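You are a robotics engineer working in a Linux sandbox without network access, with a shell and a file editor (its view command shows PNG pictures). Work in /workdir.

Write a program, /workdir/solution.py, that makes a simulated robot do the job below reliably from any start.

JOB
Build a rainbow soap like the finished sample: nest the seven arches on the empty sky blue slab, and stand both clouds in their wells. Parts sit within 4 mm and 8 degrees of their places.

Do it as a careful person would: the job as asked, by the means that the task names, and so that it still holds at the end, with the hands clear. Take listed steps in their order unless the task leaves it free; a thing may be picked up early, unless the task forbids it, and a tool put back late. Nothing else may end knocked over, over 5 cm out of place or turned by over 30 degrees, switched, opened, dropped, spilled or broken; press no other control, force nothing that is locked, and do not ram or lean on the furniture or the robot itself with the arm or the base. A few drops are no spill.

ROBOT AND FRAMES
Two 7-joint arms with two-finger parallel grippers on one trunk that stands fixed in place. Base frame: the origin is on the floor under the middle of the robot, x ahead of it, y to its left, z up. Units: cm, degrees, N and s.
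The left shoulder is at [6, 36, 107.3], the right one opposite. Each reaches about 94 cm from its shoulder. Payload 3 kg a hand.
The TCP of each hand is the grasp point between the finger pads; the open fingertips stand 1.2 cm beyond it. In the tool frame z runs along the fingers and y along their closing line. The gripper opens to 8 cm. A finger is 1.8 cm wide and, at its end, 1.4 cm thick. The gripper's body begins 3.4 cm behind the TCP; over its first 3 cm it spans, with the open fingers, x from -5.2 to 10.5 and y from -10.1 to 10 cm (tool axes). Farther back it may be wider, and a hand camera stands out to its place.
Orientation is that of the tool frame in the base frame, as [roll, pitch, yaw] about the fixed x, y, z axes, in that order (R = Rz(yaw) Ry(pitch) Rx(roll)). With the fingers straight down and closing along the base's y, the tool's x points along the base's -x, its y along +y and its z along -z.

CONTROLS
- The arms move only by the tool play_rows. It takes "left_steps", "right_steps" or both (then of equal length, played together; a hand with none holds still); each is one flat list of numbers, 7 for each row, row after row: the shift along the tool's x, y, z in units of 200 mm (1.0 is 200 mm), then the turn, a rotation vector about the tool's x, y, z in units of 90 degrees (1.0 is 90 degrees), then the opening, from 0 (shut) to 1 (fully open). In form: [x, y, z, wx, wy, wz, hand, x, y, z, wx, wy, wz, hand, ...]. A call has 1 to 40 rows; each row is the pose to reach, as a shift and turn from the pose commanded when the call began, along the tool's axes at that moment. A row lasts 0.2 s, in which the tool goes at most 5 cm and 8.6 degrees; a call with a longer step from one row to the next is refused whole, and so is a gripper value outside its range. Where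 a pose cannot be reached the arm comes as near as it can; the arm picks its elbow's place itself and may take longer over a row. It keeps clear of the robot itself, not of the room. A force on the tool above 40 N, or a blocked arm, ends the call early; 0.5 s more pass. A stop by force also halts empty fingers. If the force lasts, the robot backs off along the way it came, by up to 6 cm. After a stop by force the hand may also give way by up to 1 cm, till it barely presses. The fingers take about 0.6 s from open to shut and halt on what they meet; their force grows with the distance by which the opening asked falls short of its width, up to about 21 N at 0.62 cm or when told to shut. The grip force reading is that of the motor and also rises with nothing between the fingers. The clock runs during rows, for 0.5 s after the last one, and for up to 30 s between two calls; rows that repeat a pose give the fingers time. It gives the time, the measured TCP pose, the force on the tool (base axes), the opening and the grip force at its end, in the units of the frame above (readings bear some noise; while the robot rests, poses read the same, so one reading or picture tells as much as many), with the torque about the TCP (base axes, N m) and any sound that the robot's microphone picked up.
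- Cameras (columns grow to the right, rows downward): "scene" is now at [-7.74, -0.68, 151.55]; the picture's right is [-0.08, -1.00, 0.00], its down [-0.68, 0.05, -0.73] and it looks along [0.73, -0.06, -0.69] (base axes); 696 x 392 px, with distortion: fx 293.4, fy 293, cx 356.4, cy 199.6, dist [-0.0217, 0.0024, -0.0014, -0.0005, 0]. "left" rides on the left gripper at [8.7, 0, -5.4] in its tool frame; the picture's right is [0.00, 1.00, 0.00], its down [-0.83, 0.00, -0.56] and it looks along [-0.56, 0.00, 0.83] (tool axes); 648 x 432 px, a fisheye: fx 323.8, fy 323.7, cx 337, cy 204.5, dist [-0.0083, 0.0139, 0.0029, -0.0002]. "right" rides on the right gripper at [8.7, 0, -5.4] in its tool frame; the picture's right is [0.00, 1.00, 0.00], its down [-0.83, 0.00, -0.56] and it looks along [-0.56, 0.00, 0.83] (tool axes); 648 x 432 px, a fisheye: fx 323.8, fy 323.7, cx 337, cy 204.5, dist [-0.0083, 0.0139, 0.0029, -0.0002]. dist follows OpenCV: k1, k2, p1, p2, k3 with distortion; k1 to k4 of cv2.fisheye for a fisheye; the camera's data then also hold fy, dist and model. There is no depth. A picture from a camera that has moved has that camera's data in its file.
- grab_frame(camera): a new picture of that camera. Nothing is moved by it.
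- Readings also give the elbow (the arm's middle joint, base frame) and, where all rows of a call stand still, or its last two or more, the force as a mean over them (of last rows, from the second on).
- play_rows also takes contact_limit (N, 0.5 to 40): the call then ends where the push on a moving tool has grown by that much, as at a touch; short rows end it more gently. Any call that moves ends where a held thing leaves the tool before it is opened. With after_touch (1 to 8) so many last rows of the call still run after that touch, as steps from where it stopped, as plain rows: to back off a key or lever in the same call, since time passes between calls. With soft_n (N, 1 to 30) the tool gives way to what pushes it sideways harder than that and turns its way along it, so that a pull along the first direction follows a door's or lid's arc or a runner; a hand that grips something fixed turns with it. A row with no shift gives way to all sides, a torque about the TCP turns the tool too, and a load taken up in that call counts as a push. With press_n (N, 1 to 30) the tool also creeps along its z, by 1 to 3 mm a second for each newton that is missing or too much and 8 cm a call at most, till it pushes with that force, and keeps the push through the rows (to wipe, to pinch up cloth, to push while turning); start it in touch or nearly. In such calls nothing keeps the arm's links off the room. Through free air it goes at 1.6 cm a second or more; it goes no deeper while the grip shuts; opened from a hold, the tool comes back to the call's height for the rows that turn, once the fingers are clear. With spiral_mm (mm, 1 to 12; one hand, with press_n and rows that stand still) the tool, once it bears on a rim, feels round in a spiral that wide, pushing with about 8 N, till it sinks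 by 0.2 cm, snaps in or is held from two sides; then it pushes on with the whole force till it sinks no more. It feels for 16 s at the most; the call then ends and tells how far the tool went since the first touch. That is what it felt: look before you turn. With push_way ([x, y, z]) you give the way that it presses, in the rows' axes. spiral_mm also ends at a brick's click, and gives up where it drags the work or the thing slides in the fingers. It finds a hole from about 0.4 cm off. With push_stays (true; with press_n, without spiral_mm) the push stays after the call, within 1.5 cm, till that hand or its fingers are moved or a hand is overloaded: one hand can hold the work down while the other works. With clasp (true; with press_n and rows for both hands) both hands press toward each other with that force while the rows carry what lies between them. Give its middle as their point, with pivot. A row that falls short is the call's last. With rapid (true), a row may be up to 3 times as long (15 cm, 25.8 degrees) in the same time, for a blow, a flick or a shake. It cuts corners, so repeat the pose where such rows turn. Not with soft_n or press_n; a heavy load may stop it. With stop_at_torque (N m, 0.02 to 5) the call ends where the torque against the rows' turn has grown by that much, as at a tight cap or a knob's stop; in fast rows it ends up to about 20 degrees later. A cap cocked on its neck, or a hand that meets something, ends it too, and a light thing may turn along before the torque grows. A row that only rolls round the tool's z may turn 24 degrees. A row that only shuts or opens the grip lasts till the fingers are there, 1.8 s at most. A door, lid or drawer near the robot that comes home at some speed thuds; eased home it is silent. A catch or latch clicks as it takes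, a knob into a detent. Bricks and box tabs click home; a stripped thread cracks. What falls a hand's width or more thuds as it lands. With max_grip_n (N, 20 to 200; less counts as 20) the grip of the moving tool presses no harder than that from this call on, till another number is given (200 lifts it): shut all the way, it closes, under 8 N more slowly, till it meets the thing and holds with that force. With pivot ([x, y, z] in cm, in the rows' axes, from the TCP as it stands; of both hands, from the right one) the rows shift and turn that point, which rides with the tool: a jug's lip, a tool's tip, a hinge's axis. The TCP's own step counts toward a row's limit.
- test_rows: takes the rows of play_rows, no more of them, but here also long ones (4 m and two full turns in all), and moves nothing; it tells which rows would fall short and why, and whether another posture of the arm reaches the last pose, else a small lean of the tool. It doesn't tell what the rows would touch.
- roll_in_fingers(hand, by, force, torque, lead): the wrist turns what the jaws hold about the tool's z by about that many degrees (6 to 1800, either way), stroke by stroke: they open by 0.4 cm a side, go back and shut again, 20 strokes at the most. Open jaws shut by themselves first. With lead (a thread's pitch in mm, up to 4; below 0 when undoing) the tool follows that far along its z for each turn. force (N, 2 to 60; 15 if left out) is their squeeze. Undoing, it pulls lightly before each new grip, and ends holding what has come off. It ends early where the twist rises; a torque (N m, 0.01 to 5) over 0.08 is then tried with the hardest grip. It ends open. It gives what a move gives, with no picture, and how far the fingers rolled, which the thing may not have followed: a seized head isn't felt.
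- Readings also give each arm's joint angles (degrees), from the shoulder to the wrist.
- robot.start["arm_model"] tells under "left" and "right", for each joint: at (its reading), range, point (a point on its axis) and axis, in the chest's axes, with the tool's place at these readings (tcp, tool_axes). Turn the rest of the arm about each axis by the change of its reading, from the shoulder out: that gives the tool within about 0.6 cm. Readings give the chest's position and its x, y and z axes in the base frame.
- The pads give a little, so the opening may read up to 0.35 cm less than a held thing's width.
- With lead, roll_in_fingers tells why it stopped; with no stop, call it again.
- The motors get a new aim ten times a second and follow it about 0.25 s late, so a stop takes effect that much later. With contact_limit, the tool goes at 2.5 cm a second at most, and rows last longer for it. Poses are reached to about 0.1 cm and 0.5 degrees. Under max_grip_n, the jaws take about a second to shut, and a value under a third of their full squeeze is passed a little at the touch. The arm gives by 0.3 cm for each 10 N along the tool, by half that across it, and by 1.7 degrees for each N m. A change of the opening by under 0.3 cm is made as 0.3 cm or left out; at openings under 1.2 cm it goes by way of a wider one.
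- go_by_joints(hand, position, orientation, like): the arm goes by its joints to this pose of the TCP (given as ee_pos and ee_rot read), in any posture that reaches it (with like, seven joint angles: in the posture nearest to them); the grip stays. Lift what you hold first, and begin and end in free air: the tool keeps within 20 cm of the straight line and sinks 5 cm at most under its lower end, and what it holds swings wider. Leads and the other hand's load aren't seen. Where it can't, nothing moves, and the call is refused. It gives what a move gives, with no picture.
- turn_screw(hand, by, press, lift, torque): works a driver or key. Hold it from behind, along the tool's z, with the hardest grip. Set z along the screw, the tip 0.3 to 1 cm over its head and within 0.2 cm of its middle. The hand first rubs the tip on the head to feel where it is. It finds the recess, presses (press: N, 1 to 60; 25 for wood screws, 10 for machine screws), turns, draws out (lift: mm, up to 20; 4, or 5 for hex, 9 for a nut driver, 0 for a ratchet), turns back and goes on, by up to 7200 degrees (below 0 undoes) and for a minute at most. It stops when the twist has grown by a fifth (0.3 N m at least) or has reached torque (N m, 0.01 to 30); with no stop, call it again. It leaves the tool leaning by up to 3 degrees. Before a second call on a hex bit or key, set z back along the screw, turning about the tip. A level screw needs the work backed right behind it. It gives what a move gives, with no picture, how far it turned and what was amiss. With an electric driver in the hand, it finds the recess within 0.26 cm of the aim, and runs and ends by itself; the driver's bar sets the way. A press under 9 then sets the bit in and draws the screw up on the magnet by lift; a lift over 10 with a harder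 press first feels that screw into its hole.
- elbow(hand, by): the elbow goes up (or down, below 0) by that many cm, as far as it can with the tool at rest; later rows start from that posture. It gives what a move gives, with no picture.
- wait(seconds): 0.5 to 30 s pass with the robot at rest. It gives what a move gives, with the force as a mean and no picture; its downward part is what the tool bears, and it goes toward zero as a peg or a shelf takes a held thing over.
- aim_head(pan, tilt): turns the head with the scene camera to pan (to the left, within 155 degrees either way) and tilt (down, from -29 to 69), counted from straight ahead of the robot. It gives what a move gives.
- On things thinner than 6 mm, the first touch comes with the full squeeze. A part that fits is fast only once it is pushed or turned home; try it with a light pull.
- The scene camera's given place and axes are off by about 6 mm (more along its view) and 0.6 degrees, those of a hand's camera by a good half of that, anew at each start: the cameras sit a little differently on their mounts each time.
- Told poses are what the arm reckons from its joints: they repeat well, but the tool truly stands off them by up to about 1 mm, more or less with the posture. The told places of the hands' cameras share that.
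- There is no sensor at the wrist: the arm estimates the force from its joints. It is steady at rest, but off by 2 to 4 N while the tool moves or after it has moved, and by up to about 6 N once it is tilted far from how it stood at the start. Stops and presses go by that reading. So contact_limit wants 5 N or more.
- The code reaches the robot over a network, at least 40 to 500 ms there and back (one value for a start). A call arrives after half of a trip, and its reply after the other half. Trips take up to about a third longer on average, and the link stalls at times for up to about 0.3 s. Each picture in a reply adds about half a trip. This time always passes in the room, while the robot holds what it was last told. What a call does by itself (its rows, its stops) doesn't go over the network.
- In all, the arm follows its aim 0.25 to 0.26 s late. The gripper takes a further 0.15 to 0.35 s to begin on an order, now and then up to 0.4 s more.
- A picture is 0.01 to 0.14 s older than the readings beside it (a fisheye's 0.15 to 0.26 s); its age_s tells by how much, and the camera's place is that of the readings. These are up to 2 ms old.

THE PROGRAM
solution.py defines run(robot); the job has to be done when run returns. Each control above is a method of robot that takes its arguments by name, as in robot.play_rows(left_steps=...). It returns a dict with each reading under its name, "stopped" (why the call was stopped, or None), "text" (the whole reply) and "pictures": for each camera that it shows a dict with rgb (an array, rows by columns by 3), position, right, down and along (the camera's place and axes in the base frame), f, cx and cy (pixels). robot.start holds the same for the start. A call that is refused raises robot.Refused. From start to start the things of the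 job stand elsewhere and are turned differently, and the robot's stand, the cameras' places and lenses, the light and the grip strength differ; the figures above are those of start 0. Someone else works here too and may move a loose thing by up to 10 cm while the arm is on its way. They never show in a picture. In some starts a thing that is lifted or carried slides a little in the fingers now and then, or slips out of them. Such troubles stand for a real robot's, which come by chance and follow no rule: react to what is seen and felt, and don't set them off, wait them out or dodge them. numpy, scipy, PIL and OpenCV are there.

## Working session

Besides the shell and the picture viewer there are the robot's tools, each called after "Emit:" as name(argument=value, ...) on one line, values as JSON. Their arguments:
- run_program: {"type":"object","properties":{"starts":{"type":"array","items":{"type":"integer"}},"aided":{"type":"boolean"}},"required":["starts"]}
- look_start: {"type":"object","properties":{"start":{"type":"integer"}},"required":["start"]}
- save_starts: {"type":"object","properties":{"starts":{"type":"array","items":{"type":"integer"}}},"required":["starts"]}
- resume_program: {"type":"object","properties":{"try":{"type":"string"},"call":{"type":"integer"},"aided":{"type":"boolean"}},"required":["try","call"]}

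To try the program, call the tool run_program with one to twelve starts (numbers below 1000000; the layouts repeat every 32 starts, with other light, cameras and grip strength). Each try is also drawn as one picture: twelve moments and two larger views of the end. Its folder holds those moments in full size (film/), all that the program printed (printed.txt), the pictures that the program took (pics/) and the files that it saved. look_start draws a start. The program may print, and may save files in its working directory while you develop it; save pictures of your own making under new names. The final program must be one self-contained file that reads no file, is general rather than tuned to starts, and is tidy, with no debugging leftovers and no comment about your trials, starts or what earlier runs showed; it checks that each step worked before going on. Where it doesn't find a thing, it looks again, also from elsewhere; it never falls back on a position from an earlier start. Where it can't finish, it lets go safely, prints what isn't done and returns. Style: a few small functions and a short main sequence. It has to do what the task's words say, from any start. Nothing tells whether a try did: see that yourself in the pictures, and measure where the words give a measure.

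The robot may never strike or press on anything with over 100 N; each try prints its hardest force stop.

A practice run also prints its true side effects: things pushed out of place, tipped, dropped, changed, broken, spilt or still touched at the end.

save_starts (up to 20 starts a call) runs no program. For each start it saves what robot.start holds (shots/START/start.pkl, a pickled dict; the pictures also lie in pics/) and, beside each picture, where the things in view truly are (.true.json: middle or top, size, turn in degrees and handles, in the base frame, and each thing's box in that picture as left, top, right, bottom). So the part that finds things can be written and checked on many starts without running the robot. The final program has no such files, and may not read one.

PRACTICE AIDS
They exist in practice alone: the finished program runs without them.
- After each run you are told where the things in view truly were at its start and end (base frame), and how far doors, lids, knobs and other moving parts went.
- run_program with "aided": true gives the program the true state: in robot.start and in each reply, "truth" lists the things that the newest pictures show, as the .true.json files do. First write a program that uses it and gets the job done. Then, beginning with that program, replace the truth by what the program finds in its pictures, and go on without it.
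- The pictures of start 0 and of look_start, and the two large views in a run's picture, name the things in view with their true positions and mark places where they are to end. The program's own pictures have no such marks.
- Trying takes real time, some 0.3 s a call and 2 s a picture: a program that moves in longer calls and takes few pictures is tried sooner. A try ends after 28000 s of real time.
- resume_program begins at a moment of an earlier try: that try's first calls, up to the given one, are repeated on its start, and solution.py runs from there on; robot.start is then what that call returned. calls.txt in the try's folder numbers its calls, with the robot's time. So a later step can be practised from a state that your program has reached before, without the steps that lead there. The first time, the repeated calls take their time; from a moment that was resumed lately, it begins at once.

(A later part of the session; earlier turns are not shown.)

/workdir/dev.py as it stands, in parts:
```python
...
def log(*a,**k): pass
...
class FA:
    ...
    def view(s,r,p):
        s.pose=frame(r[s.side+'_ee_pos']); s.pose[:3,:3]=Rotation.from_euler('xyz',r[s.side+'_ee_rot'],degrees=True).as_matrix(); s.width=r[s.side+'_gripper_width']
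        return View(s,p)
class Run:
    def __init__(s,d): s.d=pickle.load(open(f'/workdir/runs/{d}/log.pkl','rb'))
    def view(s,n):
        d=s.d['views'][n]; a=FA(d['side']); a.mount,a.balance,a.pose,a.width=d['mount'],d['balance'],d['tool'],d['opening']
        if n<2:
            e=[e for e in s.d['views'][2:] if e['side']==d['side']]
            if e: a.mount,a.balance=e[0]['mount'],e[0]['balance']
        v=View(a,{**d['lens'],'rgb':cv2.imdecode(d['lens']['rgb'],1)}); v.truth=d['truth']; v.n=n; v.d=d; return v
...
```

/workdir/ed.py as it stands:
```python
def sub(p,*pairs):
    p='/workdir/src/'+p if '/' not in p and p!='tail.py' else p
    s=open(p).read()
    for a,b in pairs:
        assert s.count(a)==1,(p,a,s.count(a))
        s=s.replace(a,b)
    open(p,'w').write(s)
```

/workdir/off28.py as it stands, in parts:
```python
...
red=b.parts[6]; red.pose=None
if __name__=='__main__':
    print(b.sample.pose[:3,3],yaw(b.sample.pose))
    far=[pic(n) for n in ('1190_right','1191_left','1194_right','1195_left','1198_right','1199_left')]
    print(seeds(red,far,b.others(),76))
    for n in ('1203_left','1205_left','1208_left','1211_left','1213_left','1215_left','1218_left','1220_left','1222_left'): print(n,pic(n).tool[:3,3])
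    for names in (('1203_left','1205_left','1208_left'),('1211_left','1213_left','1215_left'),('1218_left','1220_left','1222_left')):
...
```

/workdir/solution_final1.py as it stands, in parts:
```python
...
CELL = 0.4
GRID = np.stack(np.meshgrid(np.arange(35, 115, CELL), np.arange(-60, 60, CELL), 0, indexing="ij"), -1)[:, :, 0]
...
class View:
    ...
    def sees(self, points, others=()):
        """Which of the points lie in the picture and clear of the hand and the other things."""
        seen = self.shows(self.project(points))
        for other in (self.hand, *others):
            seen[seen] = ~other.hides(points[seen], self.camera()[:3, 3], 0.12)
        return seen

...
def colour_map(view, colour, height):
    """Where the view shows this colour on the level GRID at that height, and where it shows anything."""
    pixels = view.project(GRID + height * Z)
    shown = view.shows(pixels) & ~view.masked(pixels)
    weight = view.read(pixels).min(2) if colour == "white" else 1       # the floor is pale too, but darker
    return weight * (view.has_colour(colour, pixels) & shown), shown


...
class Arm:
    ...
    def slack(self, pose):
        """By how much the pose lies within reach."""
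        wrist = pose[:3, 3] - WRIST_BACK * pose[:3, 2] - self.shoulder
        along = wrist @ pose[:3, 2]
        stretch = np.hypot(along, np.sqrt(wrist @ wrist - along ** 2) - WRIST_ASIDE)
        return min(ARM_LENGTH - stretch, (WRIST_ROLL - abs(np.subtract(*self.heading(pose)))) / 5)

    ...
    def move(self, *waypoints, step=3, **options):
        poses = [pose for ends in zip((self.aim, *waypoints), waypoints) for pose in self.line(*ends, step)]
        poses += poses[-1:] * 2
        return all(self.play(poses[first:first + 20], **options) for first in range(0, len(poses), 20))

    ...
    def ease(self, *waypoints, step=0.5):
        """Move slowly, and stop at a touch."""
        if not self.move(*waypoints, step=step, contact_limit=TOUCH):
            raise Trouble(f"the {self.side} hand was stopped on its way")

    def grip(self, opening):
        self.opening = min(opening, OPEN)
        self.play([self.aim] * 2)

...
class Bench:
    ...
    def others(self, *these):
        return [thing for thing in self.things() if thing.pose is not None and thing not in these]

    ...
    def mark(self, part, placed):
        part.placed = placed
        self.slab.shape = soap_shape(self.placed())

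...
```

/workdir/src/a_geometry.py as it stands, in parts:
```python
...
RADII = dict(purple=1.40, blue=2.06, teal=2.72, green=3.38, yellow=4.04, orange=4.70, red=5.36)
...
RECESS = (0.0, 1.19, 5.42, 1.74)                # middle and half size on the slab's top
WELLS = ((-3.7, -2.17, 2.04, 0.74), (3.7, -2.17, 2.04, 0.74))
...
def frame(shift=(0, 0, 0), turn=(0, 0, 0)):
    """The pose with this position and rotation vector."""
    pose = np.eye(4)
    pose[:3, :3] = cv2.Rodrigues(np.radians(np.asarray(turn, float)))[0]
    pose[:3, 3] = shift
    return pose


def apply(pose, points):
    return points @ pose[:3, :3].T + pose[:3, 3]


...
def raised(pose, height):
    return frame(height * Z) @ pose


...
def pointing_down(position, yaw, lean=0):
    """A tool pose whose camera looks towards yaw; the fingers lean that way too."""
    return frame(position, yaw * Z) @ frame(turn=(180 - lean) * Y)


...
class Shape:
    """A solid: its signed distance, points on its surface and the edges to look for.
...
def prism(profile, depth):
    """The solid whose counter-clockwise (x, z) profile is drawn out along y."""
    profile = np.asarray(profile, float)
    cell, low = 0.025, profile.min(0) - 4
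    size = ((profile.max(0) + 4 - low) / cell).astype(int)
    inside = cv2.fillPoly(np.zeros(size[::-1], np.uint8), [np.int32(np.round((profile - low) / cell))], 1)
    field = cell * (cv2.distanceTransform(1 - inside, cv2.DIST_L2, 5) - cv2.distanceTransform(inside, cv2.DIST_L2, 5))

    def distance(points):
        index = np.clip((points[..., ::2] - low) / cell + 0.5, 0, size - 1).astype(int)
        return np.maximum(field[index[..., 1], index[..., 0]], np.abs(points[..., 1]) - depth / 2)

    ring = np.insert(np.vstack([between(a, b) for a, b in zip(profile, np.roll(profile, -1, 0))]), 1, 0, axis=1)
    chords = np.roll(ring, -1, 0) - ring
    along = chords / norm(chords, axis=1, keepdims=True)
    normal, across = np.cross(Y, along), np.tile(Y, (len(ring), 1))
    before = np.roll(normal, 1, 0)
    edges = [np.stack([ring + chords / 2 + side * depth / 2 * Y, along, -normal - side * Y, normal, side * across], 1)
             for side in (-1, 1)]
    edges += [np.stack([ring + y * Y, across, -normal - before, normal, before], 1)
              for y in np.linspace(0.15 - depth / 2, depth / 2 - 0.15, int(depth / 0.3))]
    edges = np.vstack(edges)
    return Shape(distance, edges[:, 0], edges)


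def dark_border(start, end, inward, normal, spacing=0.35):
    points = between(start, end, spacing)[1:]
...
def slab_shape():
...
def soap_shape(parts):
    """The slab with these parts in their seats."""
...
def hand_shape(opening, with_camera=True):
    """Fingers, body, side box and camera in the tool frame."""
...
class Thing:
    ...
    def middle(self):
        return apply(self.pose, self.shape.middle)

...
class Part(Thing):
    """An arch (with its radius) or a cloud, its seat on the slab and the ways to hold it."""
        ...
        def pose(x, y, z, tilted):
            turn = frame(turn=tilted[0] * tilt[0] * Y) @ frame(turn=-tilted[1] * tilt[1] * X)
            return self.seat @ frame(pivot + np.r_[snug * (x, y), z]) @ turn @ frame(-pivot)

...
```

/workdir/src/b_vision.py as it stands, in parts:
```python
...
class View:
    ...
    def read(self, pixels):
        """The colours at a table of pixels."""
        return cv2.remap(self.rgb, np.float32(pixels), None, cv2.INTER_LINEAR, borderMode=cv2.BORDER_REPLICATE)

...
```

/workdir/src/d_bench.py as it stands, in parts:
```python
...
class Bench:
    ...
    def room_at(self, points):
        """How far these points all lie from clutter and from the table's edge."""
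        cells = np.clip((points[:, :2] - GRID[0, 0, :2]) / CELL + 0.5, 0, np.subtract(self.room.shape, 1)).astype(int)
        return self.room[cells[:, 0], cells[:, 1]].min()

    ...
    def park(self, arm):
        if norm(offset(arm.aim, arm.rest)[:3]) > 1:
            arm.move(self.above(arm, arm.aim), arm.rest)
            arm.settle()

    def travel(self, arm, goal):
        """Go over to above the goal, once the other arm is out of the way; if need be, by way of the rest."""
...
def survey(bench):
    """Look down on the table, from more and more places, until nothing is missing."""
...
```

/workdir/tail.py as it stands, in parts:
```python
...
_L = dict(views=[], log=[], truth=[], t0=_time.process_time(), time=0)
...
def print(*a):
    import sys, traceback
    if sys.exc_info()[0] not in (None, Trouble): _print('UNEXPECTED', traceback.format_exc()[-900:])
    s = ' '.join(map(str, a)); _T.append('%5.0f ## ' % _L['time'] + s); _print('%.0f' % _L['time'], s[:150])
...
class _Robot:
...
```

View /workdir/v/a.png

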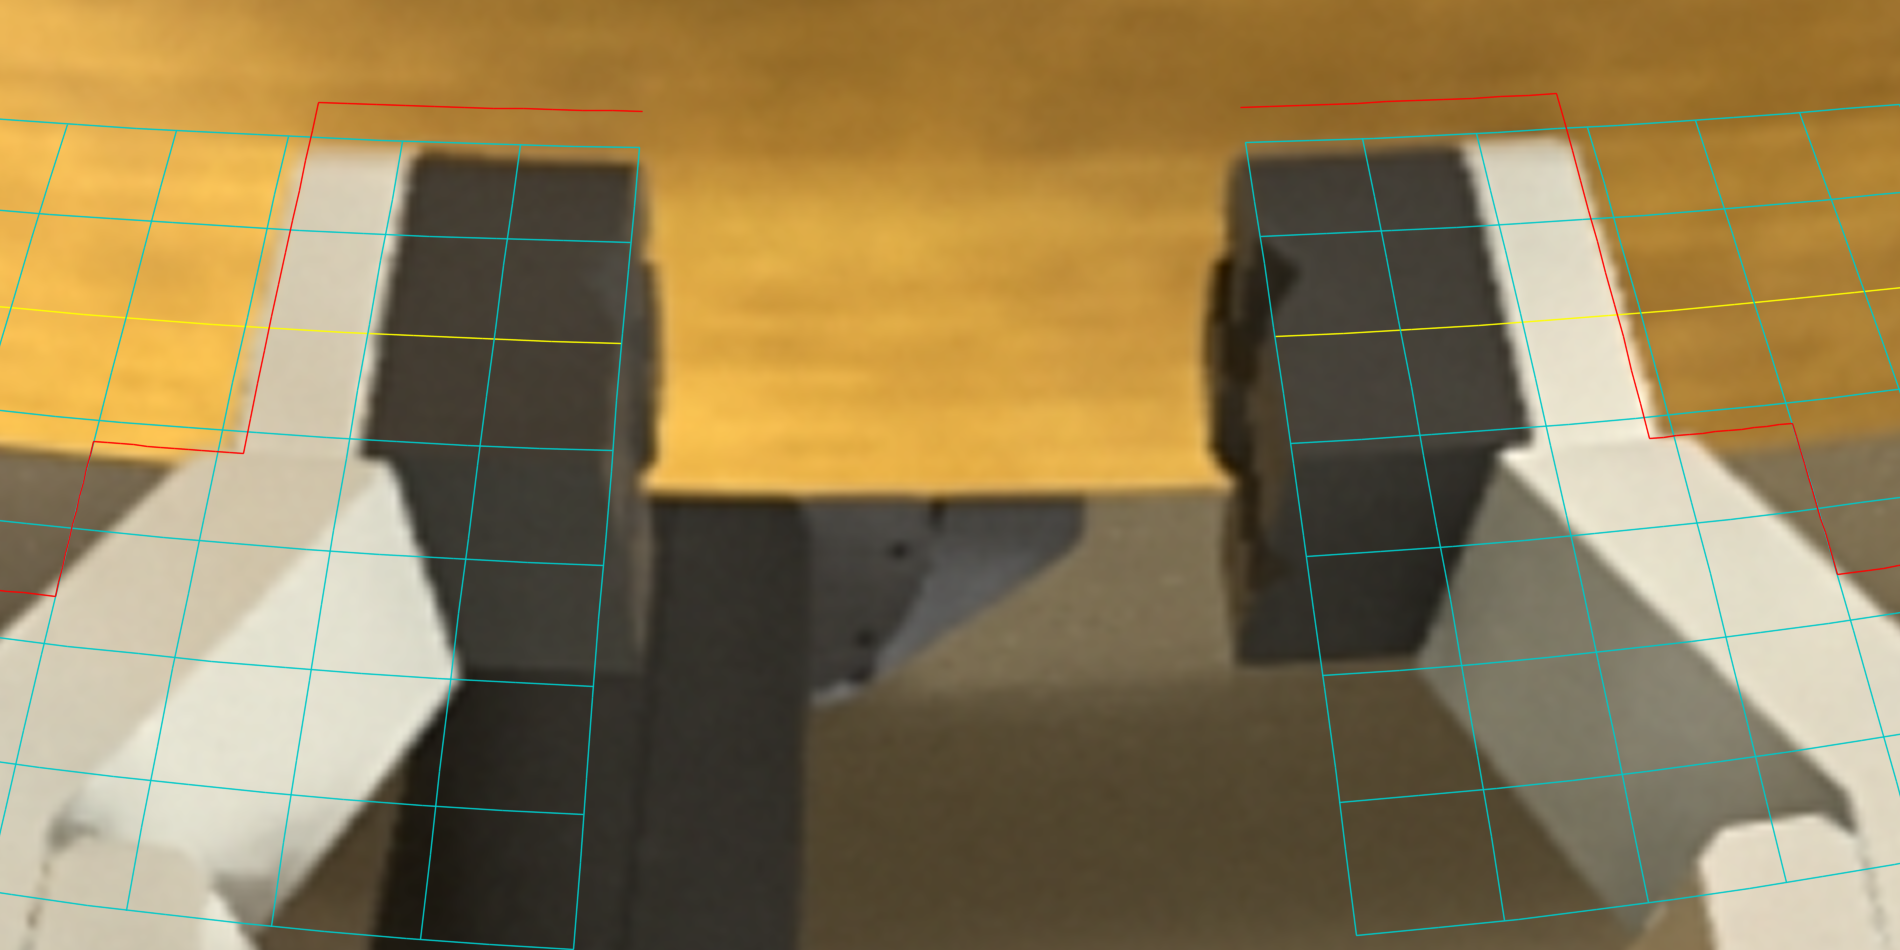

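```bash
cd /workdir && cat > solution.py <<'E'
def run(robot):
    s = robot.start
    print(s["text"][:900])
    robot.grab_frame(camera="right"); robot.grab_frame(camera="scene")
E
```

```text
(no output)
```

Emit:
resume_program(try="043_start25", call=127)

```text
start 25: the program ran to its end; ended at 335 s after 2 calls; force stops 0; side effects: none; picture: runs/045_start25/film.png
truly, at the start (base frame, cm): sky blue soap slab middle [85.3, -16.6, 77.1], turned -87.0 degrees; purple soap arch middle [83.2, -27.4, 76.7], turned -95.0 degrees; blue soap arch middle [77.2, -5.3, 77.0], turned 141.0 degrees; teal soap arch middle [83.8, -33.7, 77.4], turned -61.0 degrees; green soap arch middle [69.3, -5.1, 77.7], turned 111.0 degrees; yellow soap arch middle [69.1, -31.0, 78.0], turned -88.0 degrees; orange soap arch middle [68.4, -20.0, 78.4], turned 88.0 degrees; red soap arch middle [72.3, 6.3, 78.7], turned -87.0 degrees; soap cloud middle [77.1, -25.3, 77.3], turned -154.0 degrees; soap cloud middle [76.4, -20.0, 77.3], turned 70.0 degrees
truly, at the end (base frame, cm): sky blue soap slab middle [81.4, -17.2, 77.1], turned -87.0 degrees; purple soap arch middle [75.0, -32.0, 76.7], turned 180.0 degrees; blue soap arch middle [75.0, 22.1, 77.0], turned 90.0 degrees; teal soap arch middle [83.8, -33.7, 77.4], turned -61.0 degrees; green soap arch middle [69.3, -5.1, 77.7], turned 111.0 degrees; yellow soap arch middle [69.1, -31.0, 78.0], turned -88.0 degrees; orange soap arch middle [68.4, -20.0, 78.4], turned 88.0 degrees; red soap arch middle [72.3, 6.3, 78.7], turned -87.0 degrees; soap cloud middle [74.2, -27.6, 77.3], turned -154.0 degrees; soap cloud middle [67.0, 4.0, 77.4], turned 90.0 degrees; soap base cube middle [93.9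, -26.0, 77.8], turned 5.0 degrees; soap base cube middle [95.0, -21.1, 77.8], turned -28.0 degrees; soap base cube middle [97.9, -25.3, 77.8], turned 33.0 degrees; soap cube tub middle [99.5, -23.0, 78.2], turned 3.0 degrees; soap base cube middle [101.0, -22.2, 77.8], turned 12.0 degrees; soap base cube middle [104.9, -25.7, 77.8], turned -14.0 degrees
time: 334.1
left_ee_pos: [43.97, 39.94, 109.2]
left_ee_rot: [180.0, -0.1, 179.6]
left_ft_force: [-0.2, -0.2, 1.1]
left_ft_torque: [0.03, 0.08, -0.09]
left_gripper_width: 4.18
left_finger_force: 0.0
left_joint angles: [-6.0, -30.4, 0.1, 145.4, 0.0, 65.1, -6.4]
left_elbow: [-2.79, 35.1, 138.7]
right_ee_pos: [75.71, -32.02, 79.54]
right_ee_rot: [179.9, 22.3, -0.2]
right_ft_force: [0.0, -1.1, 1.4]
right_ft_torque: [0.07, -0.21, 0.07]
right_gripper_width: 4.6
right_finger_force: 0.0
right_joint angles: [-4.4, 64.8, 13.6, 55.4, -11.0, 83.3, -172.5]
right_elbow: [38.12, -36.5, 113.48]
right joints allow a turn about the tool's z of: [310.0, -40.0]
chest position: [-0.0, -0.03, 107.31]
chest axes: [[1.0, 0.0, 0.0], [0.0, 1.0, 0.0001], [0.0, -0.0001, 1.0]]
head pan, tilt: [-11.8, 42.3]
stopped in row 4 (right hand): the force on the tool changed by as much as was asked; the commanded pose now lie
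```

```bash
cd /workdir && cat > exp_hull.py <<'E'


def run(robot):
    bench = Bench(_Robot(robot)); survey(bench)
    arm = bench.arms[1]
    arm.grip(4.0)
    for lean in (0, 33, 38, 45, 55, 65, -50, -58, -66):
        yaw, spot = (-60, (62, 52)) if lean >= 0 else (90, (62, 48))
        def tool(z): return pointing_down((*spot, 76 + z), yaw, lean)
        model = 76 - apply(tool(0), hand_shape(4.0).points)[:, 2].min()
        print('room', bench.room_at(apply(tool(0), hand_shape(4.0).points)), 'slack', arm.slack(tool(model)))
        try:
            bench.travel(arm, tool(model))
            arm.ease(tool(model + 2.4))
        except Trouble as t:
            print(t); continue
        f0 = _L['force'][2]; out = []
        for dz in np.arange(2.1, -1, -0.3):
            ok = arm.move(tool(model + dz), step=0.3, contact_limit=20)
            out.append('%.2f:%.0f' % (arm.pose[2, 3] - 76 - model, _L['force'][2] - f0))
            if _L['force'][2] - f0 > 7 or not ok: break
        print(lean, 'model %.2f' % model, *out)
        arm.move(raised(arm.aim, 4))
    bench.park(arm)
E
cat src/*.py tail.py exp_hull.py > solution.py
```

```text
(no output)
```

Emit:
run_program(starts=[25], aided=true)

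```text
start 25: the program ran to its end; ended at 268 s after 146 calls; force stops 0; side effects: none; picture: runs/046_start25/film.png
truly, at the start (base frame, cm): sky blue soap slab middle [85.3, -16.6, 77.1], turned -87.0 degrees; purple soap arch middle [83.2, -27.4, 76.7], turned -95.0 degrees; blue soap arch middle [77.2, -5.3, 77.0], turned 141.0 degrees; teal soap arch middle [83.8, -33.7, 77.4], turned -61.0 degrees; green soap arch middle [69.3, -5.1, 77.7], turned 111.0 degrees; yellow soap arch middle [69.1, -31.0, 78.0], turned -88.0 degrees; orange soap arch middle [68.4, -20.0, 78.4], turned 88.0 degrees; red soap arch middle [72.3, 6.3, 78.7], turned -87.0 degrees; soap cloud middle [77.1, -25.3, 77.3], turned -154.0 degrees; soap cloud middle [76.4, -20.0, 77.3], turned 70.0 degrees
truly, at the end (base frame, cm): sky blue soap slab middle [85.3, -16.6, 77.1], turned -87.0 degrees; purple soap arch middle [83.2, -27.4, 76.7], turned -95.0 degrees; blue soap arch middle [77.2, -5.3, 77.0], turned 141.0 degrees; teal soap arch middle [83.8, -33.7, 77.4], turned -61.0 degrees; green soap arch middle [69.3, -5.1, 77.7], turned 111.0 degrees; yellow soap arch middle [69.1, -31.0, 78.0], turned -88.0 degrees; orange soap arch middle [68.4, -20.0, 78.4], turned 88.0 degrees; red soap arch middle [72.3, 6.3, 78.7], turned -87.0 degrees; soap cloud middle [77.1, -25.3, 77.3], turned -154.0 degrees; soap cloud middle [76.4, -20.0, 77.3], turned 70.0 degrees
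69 room 0.0 slack 21.556746663574877
93 0 model 1.20 2.13:-0 1.79:0 1.50:-0 1.14:0 0.87:-0 0.59:0 0.29:0 0.11:3 0.10:10
94 room 0.0 slack 22.620186720560028
114 33 model 1.86 2.12:-1 1.80:-1 1.48:-0 1.19:0 0.92:1 0.62:0 0.28:0 0.05:0 -0.27:1 -0.28:7 -0.29:14
116 room 0.0 slack 22.710450919382524
134 38 model 2.87 2.09:0 1.74:0 1.49:0 1.17:0 0.86:1 0.58:1 0.30:0 -0.05:0 -0.37:0 -0.65:0 -0.93:-0
136 room 0.0 slack 22.720253297504087
155 45 model 4.24 2.01:0 1.77:-0 1.49:0 1.18:0 0.89:1 0.58:1 0.26:1 -0.07:1 -0.30:1 -0.60:1 -0.95:0
156 room 0.0 slack 22.517635640632378
176 55 model 6.09 2.10:0 1.80:1 1.50:0 1.17:1 0.88:0 0.62:0 0.27:0 -0.04:-0 -0.36:-0 -0.59:0 -0.93:-1
177 room 0.0 slack 22.08810183354734
196 65 model 7.76 2.04:1 1.75:0 1.44:1 1.15:1 0.81:1 0.58:2 0.29:2 -0.04:1 -0.34:1 -0.62:1 -0.97:1
198 room 0.0 slack 7.022444208485737
222 -50 model 1.46 2.08:-0 1.75:-0 1.48:-0 1.21:-0 0.86:-0 0.62:-0 0.28:-0 0.06:4 0.05:10
224 room 0.0 slack 7.022444208485737
242 -58 model 2.16 2.13:-0 1.83:0 1.53:-0 1.17:0 0.90:1 0.64:0 0.28:0 -0.02:0 -0.14:5 -0.17:10
243 room 0.0 slack 7.022444208485737
261 -66 model 3.05 2.13:0 1.83:0 1.55:0 1.26:0 0.92:0 0.66:1 0.29:0 0.02:1 -0.11:4 -0.16:11
```

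```bash
cd /workdir && sed -i 's/for lean in (0, 33, 38, 45, 55, 65, -50, -58, -66):/for lean in (22, 28, 33, 38, 45, 55, 65):/; s/(-60, (62, 52)) if lean >= 0/(-90, (75, 28)) if lean >= 0/' exp_hull.py && cat src/*.py tail.py exp_hull.py > solution.py
```

```text
(no output)
```

Emit:
run_program(starts=[25], aided=true)

```text
start 25: the program ran to its end; ended at 220 s after 117 calls; force stops 0; side effects: none; picture: runs/047_start25/film.png
truly, at the start (base frame, cm): sky blue soap slab middle [85.3, -16.6, 77.1], turned -87.0 degrees; purple soap arch middle [83.2, -27.4, 76.7], turned -95.0 degrees; blue soap arch middle [77.2, -5.3, 77.0], turned 141.0 degrees; teal soap arch middle [83.8, -33.7, 77.4], turned -61.0 degrees; green soap arch middle [69.3, -5.1, 77.7], turned 111.0 degrees; yellow soap arch middle [69.1, -31.0, 78.0], turned -88.0 degrees; orange soap arch middle [68.4, -20.0, 78.4], turned 88.0 degrees; red soap arch middle [72.3, 6.3, 78.7], turned -87.0 degrees; soap cloud middle [77.1, -25.3, 77.3], turned -154.0 degrees; soap cloud middle [76.4, -20.0, 77.3], turned 70.0 degrees
truly, at the end (base frame, cm): sky blue soap slab middle [85.3, -16.6, 77.1], turned -87.0 degrees; purple soap arch middle [83.2, -27.4, 76.7], turned -95.0 degrees; blue soap arch middle [77.2, -5.3, 77.0], turned 141.0 degrees; teal soap arch middle [83.8, -33.7, 77.4], turned -61.0 degrees; green soap arch middle [69.3, -5.1, 77.7], turned 111.0 degrees; yellow soap arch middle [69.1, -31.0, 78.0], turned -88.0 degrees; orange soap arch middle [68.4, -20.0, 78.4], turned 88.0 degrees; red soap arch middle [72.3, 6.3, 78.7], turned -87.0 degrees; soap cloud middle [77.1, -25.3, 77.3], turned -154.0 degrees; soap cloud middle [76.4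, -20.0, 77.3], turned 70.0 degrees
69 room 1.2 slack 10.766835183219726
92 22 model 1.45 2.12:-0 1.80:-1 1.49:-1 1.21:-1 0.91:-1 0.63:-1 0.29:-1 0.11:2 0.11:8
94 room 1.2 slack 10.617606450057693
110 28 model 1.48 2.13:0 1.81:-0 1.51:-0 1.23:-0 0.93:-1 0.58:-0 0.36:-0 0.11:1 0.11:8
111 room 1.2 slack 10.489565053098772
130 33 model 1.86 2.16:0 1.85:1 1.55:1 1.25:1 0.92:0 0.69:-0 0.38:-0 0.07:-0 -0.24:0 -0.27:6 -0.27:13
132 room 1.2 slack 10.425147904776097
150 38 model 2.87 2.01:-0 1.70:-0 1.40:-0 1.12:0 0.82:-0 0.54:0 0.20:1 -0.11:0 -0.37:0 -0.72:0 -0.84:4
152 room 1.2 slack 10.247253173721887
171 45 model 4.24 2.01:-0 1.73:-0 1.41:-0 1.20:-0 0.86:-0 0.51:-0 0.29:-0 -0.04:-0 -0.37:-0 -0.64:0 -0.93:2
172 room 1.2 slack 9.840893647984892
191 55 model 6.09 2.07:0 1.79:0 1.42:-0 1.13:0 0.85:-0 0.53:0 0.28:-0 -0.05:-1 -0.33:-1 -0.64:-0 -0.96:0
193 room 1.2 slack 9.289601421117823
212 65 model 7.76 2.04:0 1.70:0 1.40:0 1.10:1 0.82:0 0.55:1 0.22:1 -0.09:1 -0.36:1 -0.69:1 -0.80:6
```

```bash
cd /workdir && cp solution_final1.py solution.py && python3 - <<'E'
from ed import sub
sub('a_geometry.py',
('''    edges = np.vstack(edges)
    return Shape(distance, edges[:, 0], edges)


def dark_border''','''    edges, face = np.vstack(edges), low + 14 * cell * np.argwhere(inside[::14, ::14].T)
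    faces = [np.insert(face, 1, side * depth / 2, axis=1) for side in (-1, 1)]
    return Shape(distance, np.vstack([edges[:, 0], *faces]), edges)


def dark_border'''))
E
cat > ev_seek.py <<'E'
from dev import *
import dev, time
def cases(pats):
    for d in sorted(sum([glob.glob('runs/'+p) for p in pats],[])):
        if not glob.glob(d+'/log.pkl'): continue
        r=Run(d[5:]); L=r.d['log']; V=r.d['views']; last={}
        S=[p for t,n,q,p,k in L if n=='sample' and q>.42 and p is not None]
        for tag,name,q,pose,k in L:
            if tag!='seek' or name=='cloud' or not S: continue
            T=V[k+1]['truth']; t=[t for t in T if name.split()[0]+' soap arch' in t['name']]
            if not t or t[0]['centre'][2]<70: continue
            c=np.array(t[0]['centre'])
            if norm(c-V[k]['tool'][:3,3])>16.5: continue
            if name in last and norm(last[name]-c)<.5: continue
            last[name]=c
            b=Bench.__new__(Bench); b.arms=[]; b.table=76.
            b.parts=[Part(x,RECESS) for x in RADII]+[Part('white',w) for w in WELLS]
            b.slab=Thing('slab','sky',slab_shape()); b.sample=Thing('sample','sky',soap_shape(b.parts),S[0].copy())
            b.slab.pose=[p for t_,n,q_,p,kk in L if n=='slab' and p is not None and q_>.42 and (kk or 0)<=k][-1]
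            part=b.parts[list(RADII).index(name.split()[0])]
            for p in b.parts[:7]:
                u=[u for u in T if p.colour+' soap arch' in u['name']]
                if p is part or not u: continue
                u=u[0]; m=apply(b.slab.pose@p.seat,p.shape.middle)
                if norm(m-u['centre'])<.6: b.mark(p,True)
                elif u['tilt']==0 and abs(u['centre'][2]-76-p.shape.middle[2])<.2: p.pose=frame((*u['centre'][:2],76),u['yaw']*Z)
            far=[n for n in range(k) if V[n]['tool'][2,3]>99][-6:]
            yield d[5:],k,b,part,c,t[0]['tilt'],[r.view(n) for n in far],[r.view(n) for n in (k-1,k,k+1)]
def seeds2(thing,views,others,level,scale=.4,centre=False):
    twins=[o for o in others if o.name in (thing.name,'sample')]; h=level+thing.shape.middle[2]
    maps=[colour_map(v,thing.colour,h) for v in views]
    for v,(f,s) in zip(views,maps): f[f>0]*=v.sees(GRID[f>0]+h*Z,twins)
    found,shown=np.sum(maps,0); share,size=found/np.maximum(shown,1),scale*thing.shape.radius/CELL
    blobs=gaussian_filter(share,size)-gaussian_filter(share,2*size)
    peaks=(blobs==maximum_filter(blobs,2*size))&(blobs>0.04*(.4/scale)**2)
    spots=GRID[peaks][np.argsort(-blobs[peaks])][:3]
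    if centre:
        out=[]
        for s in spots:
            for _ in range(2):
                w=share*(norm(GRID-s,axis=2)<1.3*thing.shape.radius); s=np.tensordot(w,GRID)/w.sum()
            out.append(s)
        spots=out
    return [s+level*Z for s in spots]
if __name__=='__main__':
    import off28
    C=list(cases(['03[2-9]_*','04[0-4]_*']))
    far=[off28.pic(n) for n in ('1190_right','1191_left','1194_right','1195_left','1198_right','1199_left')]
    C.append(('28',0,off28.b,off28.red,np.array([73.2,14.1,78.6]),22,far,[off28.pic(n) for n in ('1211_left','1213_left','1215_left')]))
    F=dict(old=seeds,mask=seeds2,wide=lambda *a:seeds2(*a,scale=.7),cent=lambda *a:seeds2(*a,centre=True))
    R={(f,w):[] for f in F for w in (0,1)}
    for d,k,b,part,c,tilt,far,near in C:
        row=[]
        for w,views in enumerate((far,near)):
            for f in F:
                s=F[f](part,views,b.others(),76.)
                e=[norm((x-c)[:2]) for x in s if not w or norm((x-c)[:2])<8][:1 if w else 3]
                R[f,w].append(min(e+[9])); row.append(min(e+[9]))
        if max(row)>2.5: print(d,k,part.colour,tilt,c,np.array(row).round(1))
    print(len(C))
    for k in R: print(k,np.percentile(R[k],[50,75,90,95,100]).round(1))
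E
time python3 ev_seek.py
```

```text
bash:  9546 Killed                     python3 ev_seek.py

real	1m23.180s
user	0m9.777s
sys	0m32.608s
```

```bash
cd /workdir && python3 - <<'E'
s=open('ev_seek.py').read()
s=s.replace("""    import off28
    C=list(cases(['03[2-9]_*','04[0-4]_*']))
    far=[off28.pic(n) for n in ('1190_right','1191_left','1194_right','1195_left','1198_right','1199_left')]
    C.append(('28',0,off28.b,off28.red,np.array([73.2,14.1,78.6]),22,far,[off28.pic(n) for n in ('1211_left','1213_left','1215_left')]))
""","    C=allcases()\n").replace("    print(len(C))\n","    print(len(R['old',0]))\n").replace("if __name__==","""def allcases():
    import off28
    far=[off28.pic(n) for n in ('1190_right','1191_left','1194_right','1195_left','1198_right','1199_left')]
    yield ('28',0,off28.b,off28.red,np.array([73.2,14.1,78.6]),22,far,[off28.pic(n) for n in ('1211_left','1213_left','1215_left')])
    yield from cases(['03[2-9]_*','04[0-4]_*'])
if __name__==""")
open('ev_seek.py','w').write(s)
E
time python3 ev_seek.py; df -h /workdir | tail -1
```

```text
28 0 red 22 [73.2 14.1 78.6] [3.9 3.7 1.6 1.2 4.9 3.9 1.4 0.8]
032_start12 100 red 90 [ 64.2 -25.8  77.7] [3.  3.  0.4 0.3 3.4 3.4 1.3 0.4]
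039_start66 72 yellow 23 [ 82.3 -13.2  81.2] [2.6 2.6 2.6 2.5 2.7 2.7 2.6 2.7]
039_start71 120 orange 8 [ 82.2 -14.8  80. ] [2.6 2.6 2.3 2.1 1.6 1.6 1.6 1.5]
039_start76 47 red 90 [79.9 -7.2 77.7] [2.3 2.3 0.8 0.2 2.1 2.8 0.8 0.4]
039_start76 63 red 90 [61.4 -1.1 77.7] [2.8 2.8 1.9 1.5 2.5 2.5 1.2 0.8]
040_start73 97 red 0 [94.4 22.1 78.7] [3.9 3.9 3.6 3.6 1.  1.  0.4 0.4]
040_start73 111 red 0 [91.6 17.8 78.7] [3.2 3.7 2.6 2.3 0.6 0.6 0.3 0.3]
040_start76 63 red 90 [61.4 -1.1 77.7] [2.8 2.8 1.9 1.5 2.5 2.5 1.2 0.9]
106
('old', 0) [0.7 1.3 2.2 2.7 3.9]
('old', 1) [0.8 1.4 1.7 2.3 4.9]
('mask', 0) [0.7 1.3 2.2 2.7 3.9]
('mask', 1) [0.8 1.4 1.7 2.5 3.9]
('wide', 0) [0.6 0.9 1.3 1.8 3.6]
('wide', 1) [0.7 1.2 1.4 1.5 2.6]
('cent', 0) [0.6 0.9 1.3 1.5 3.6]
('cent', 1) [0.6 0.9 1.3 1.4 2.7]
/dev/vda        252G   11G   71G  14% /
real	1m54.227s
user	1m49.656s
sys	0m2.946s
```

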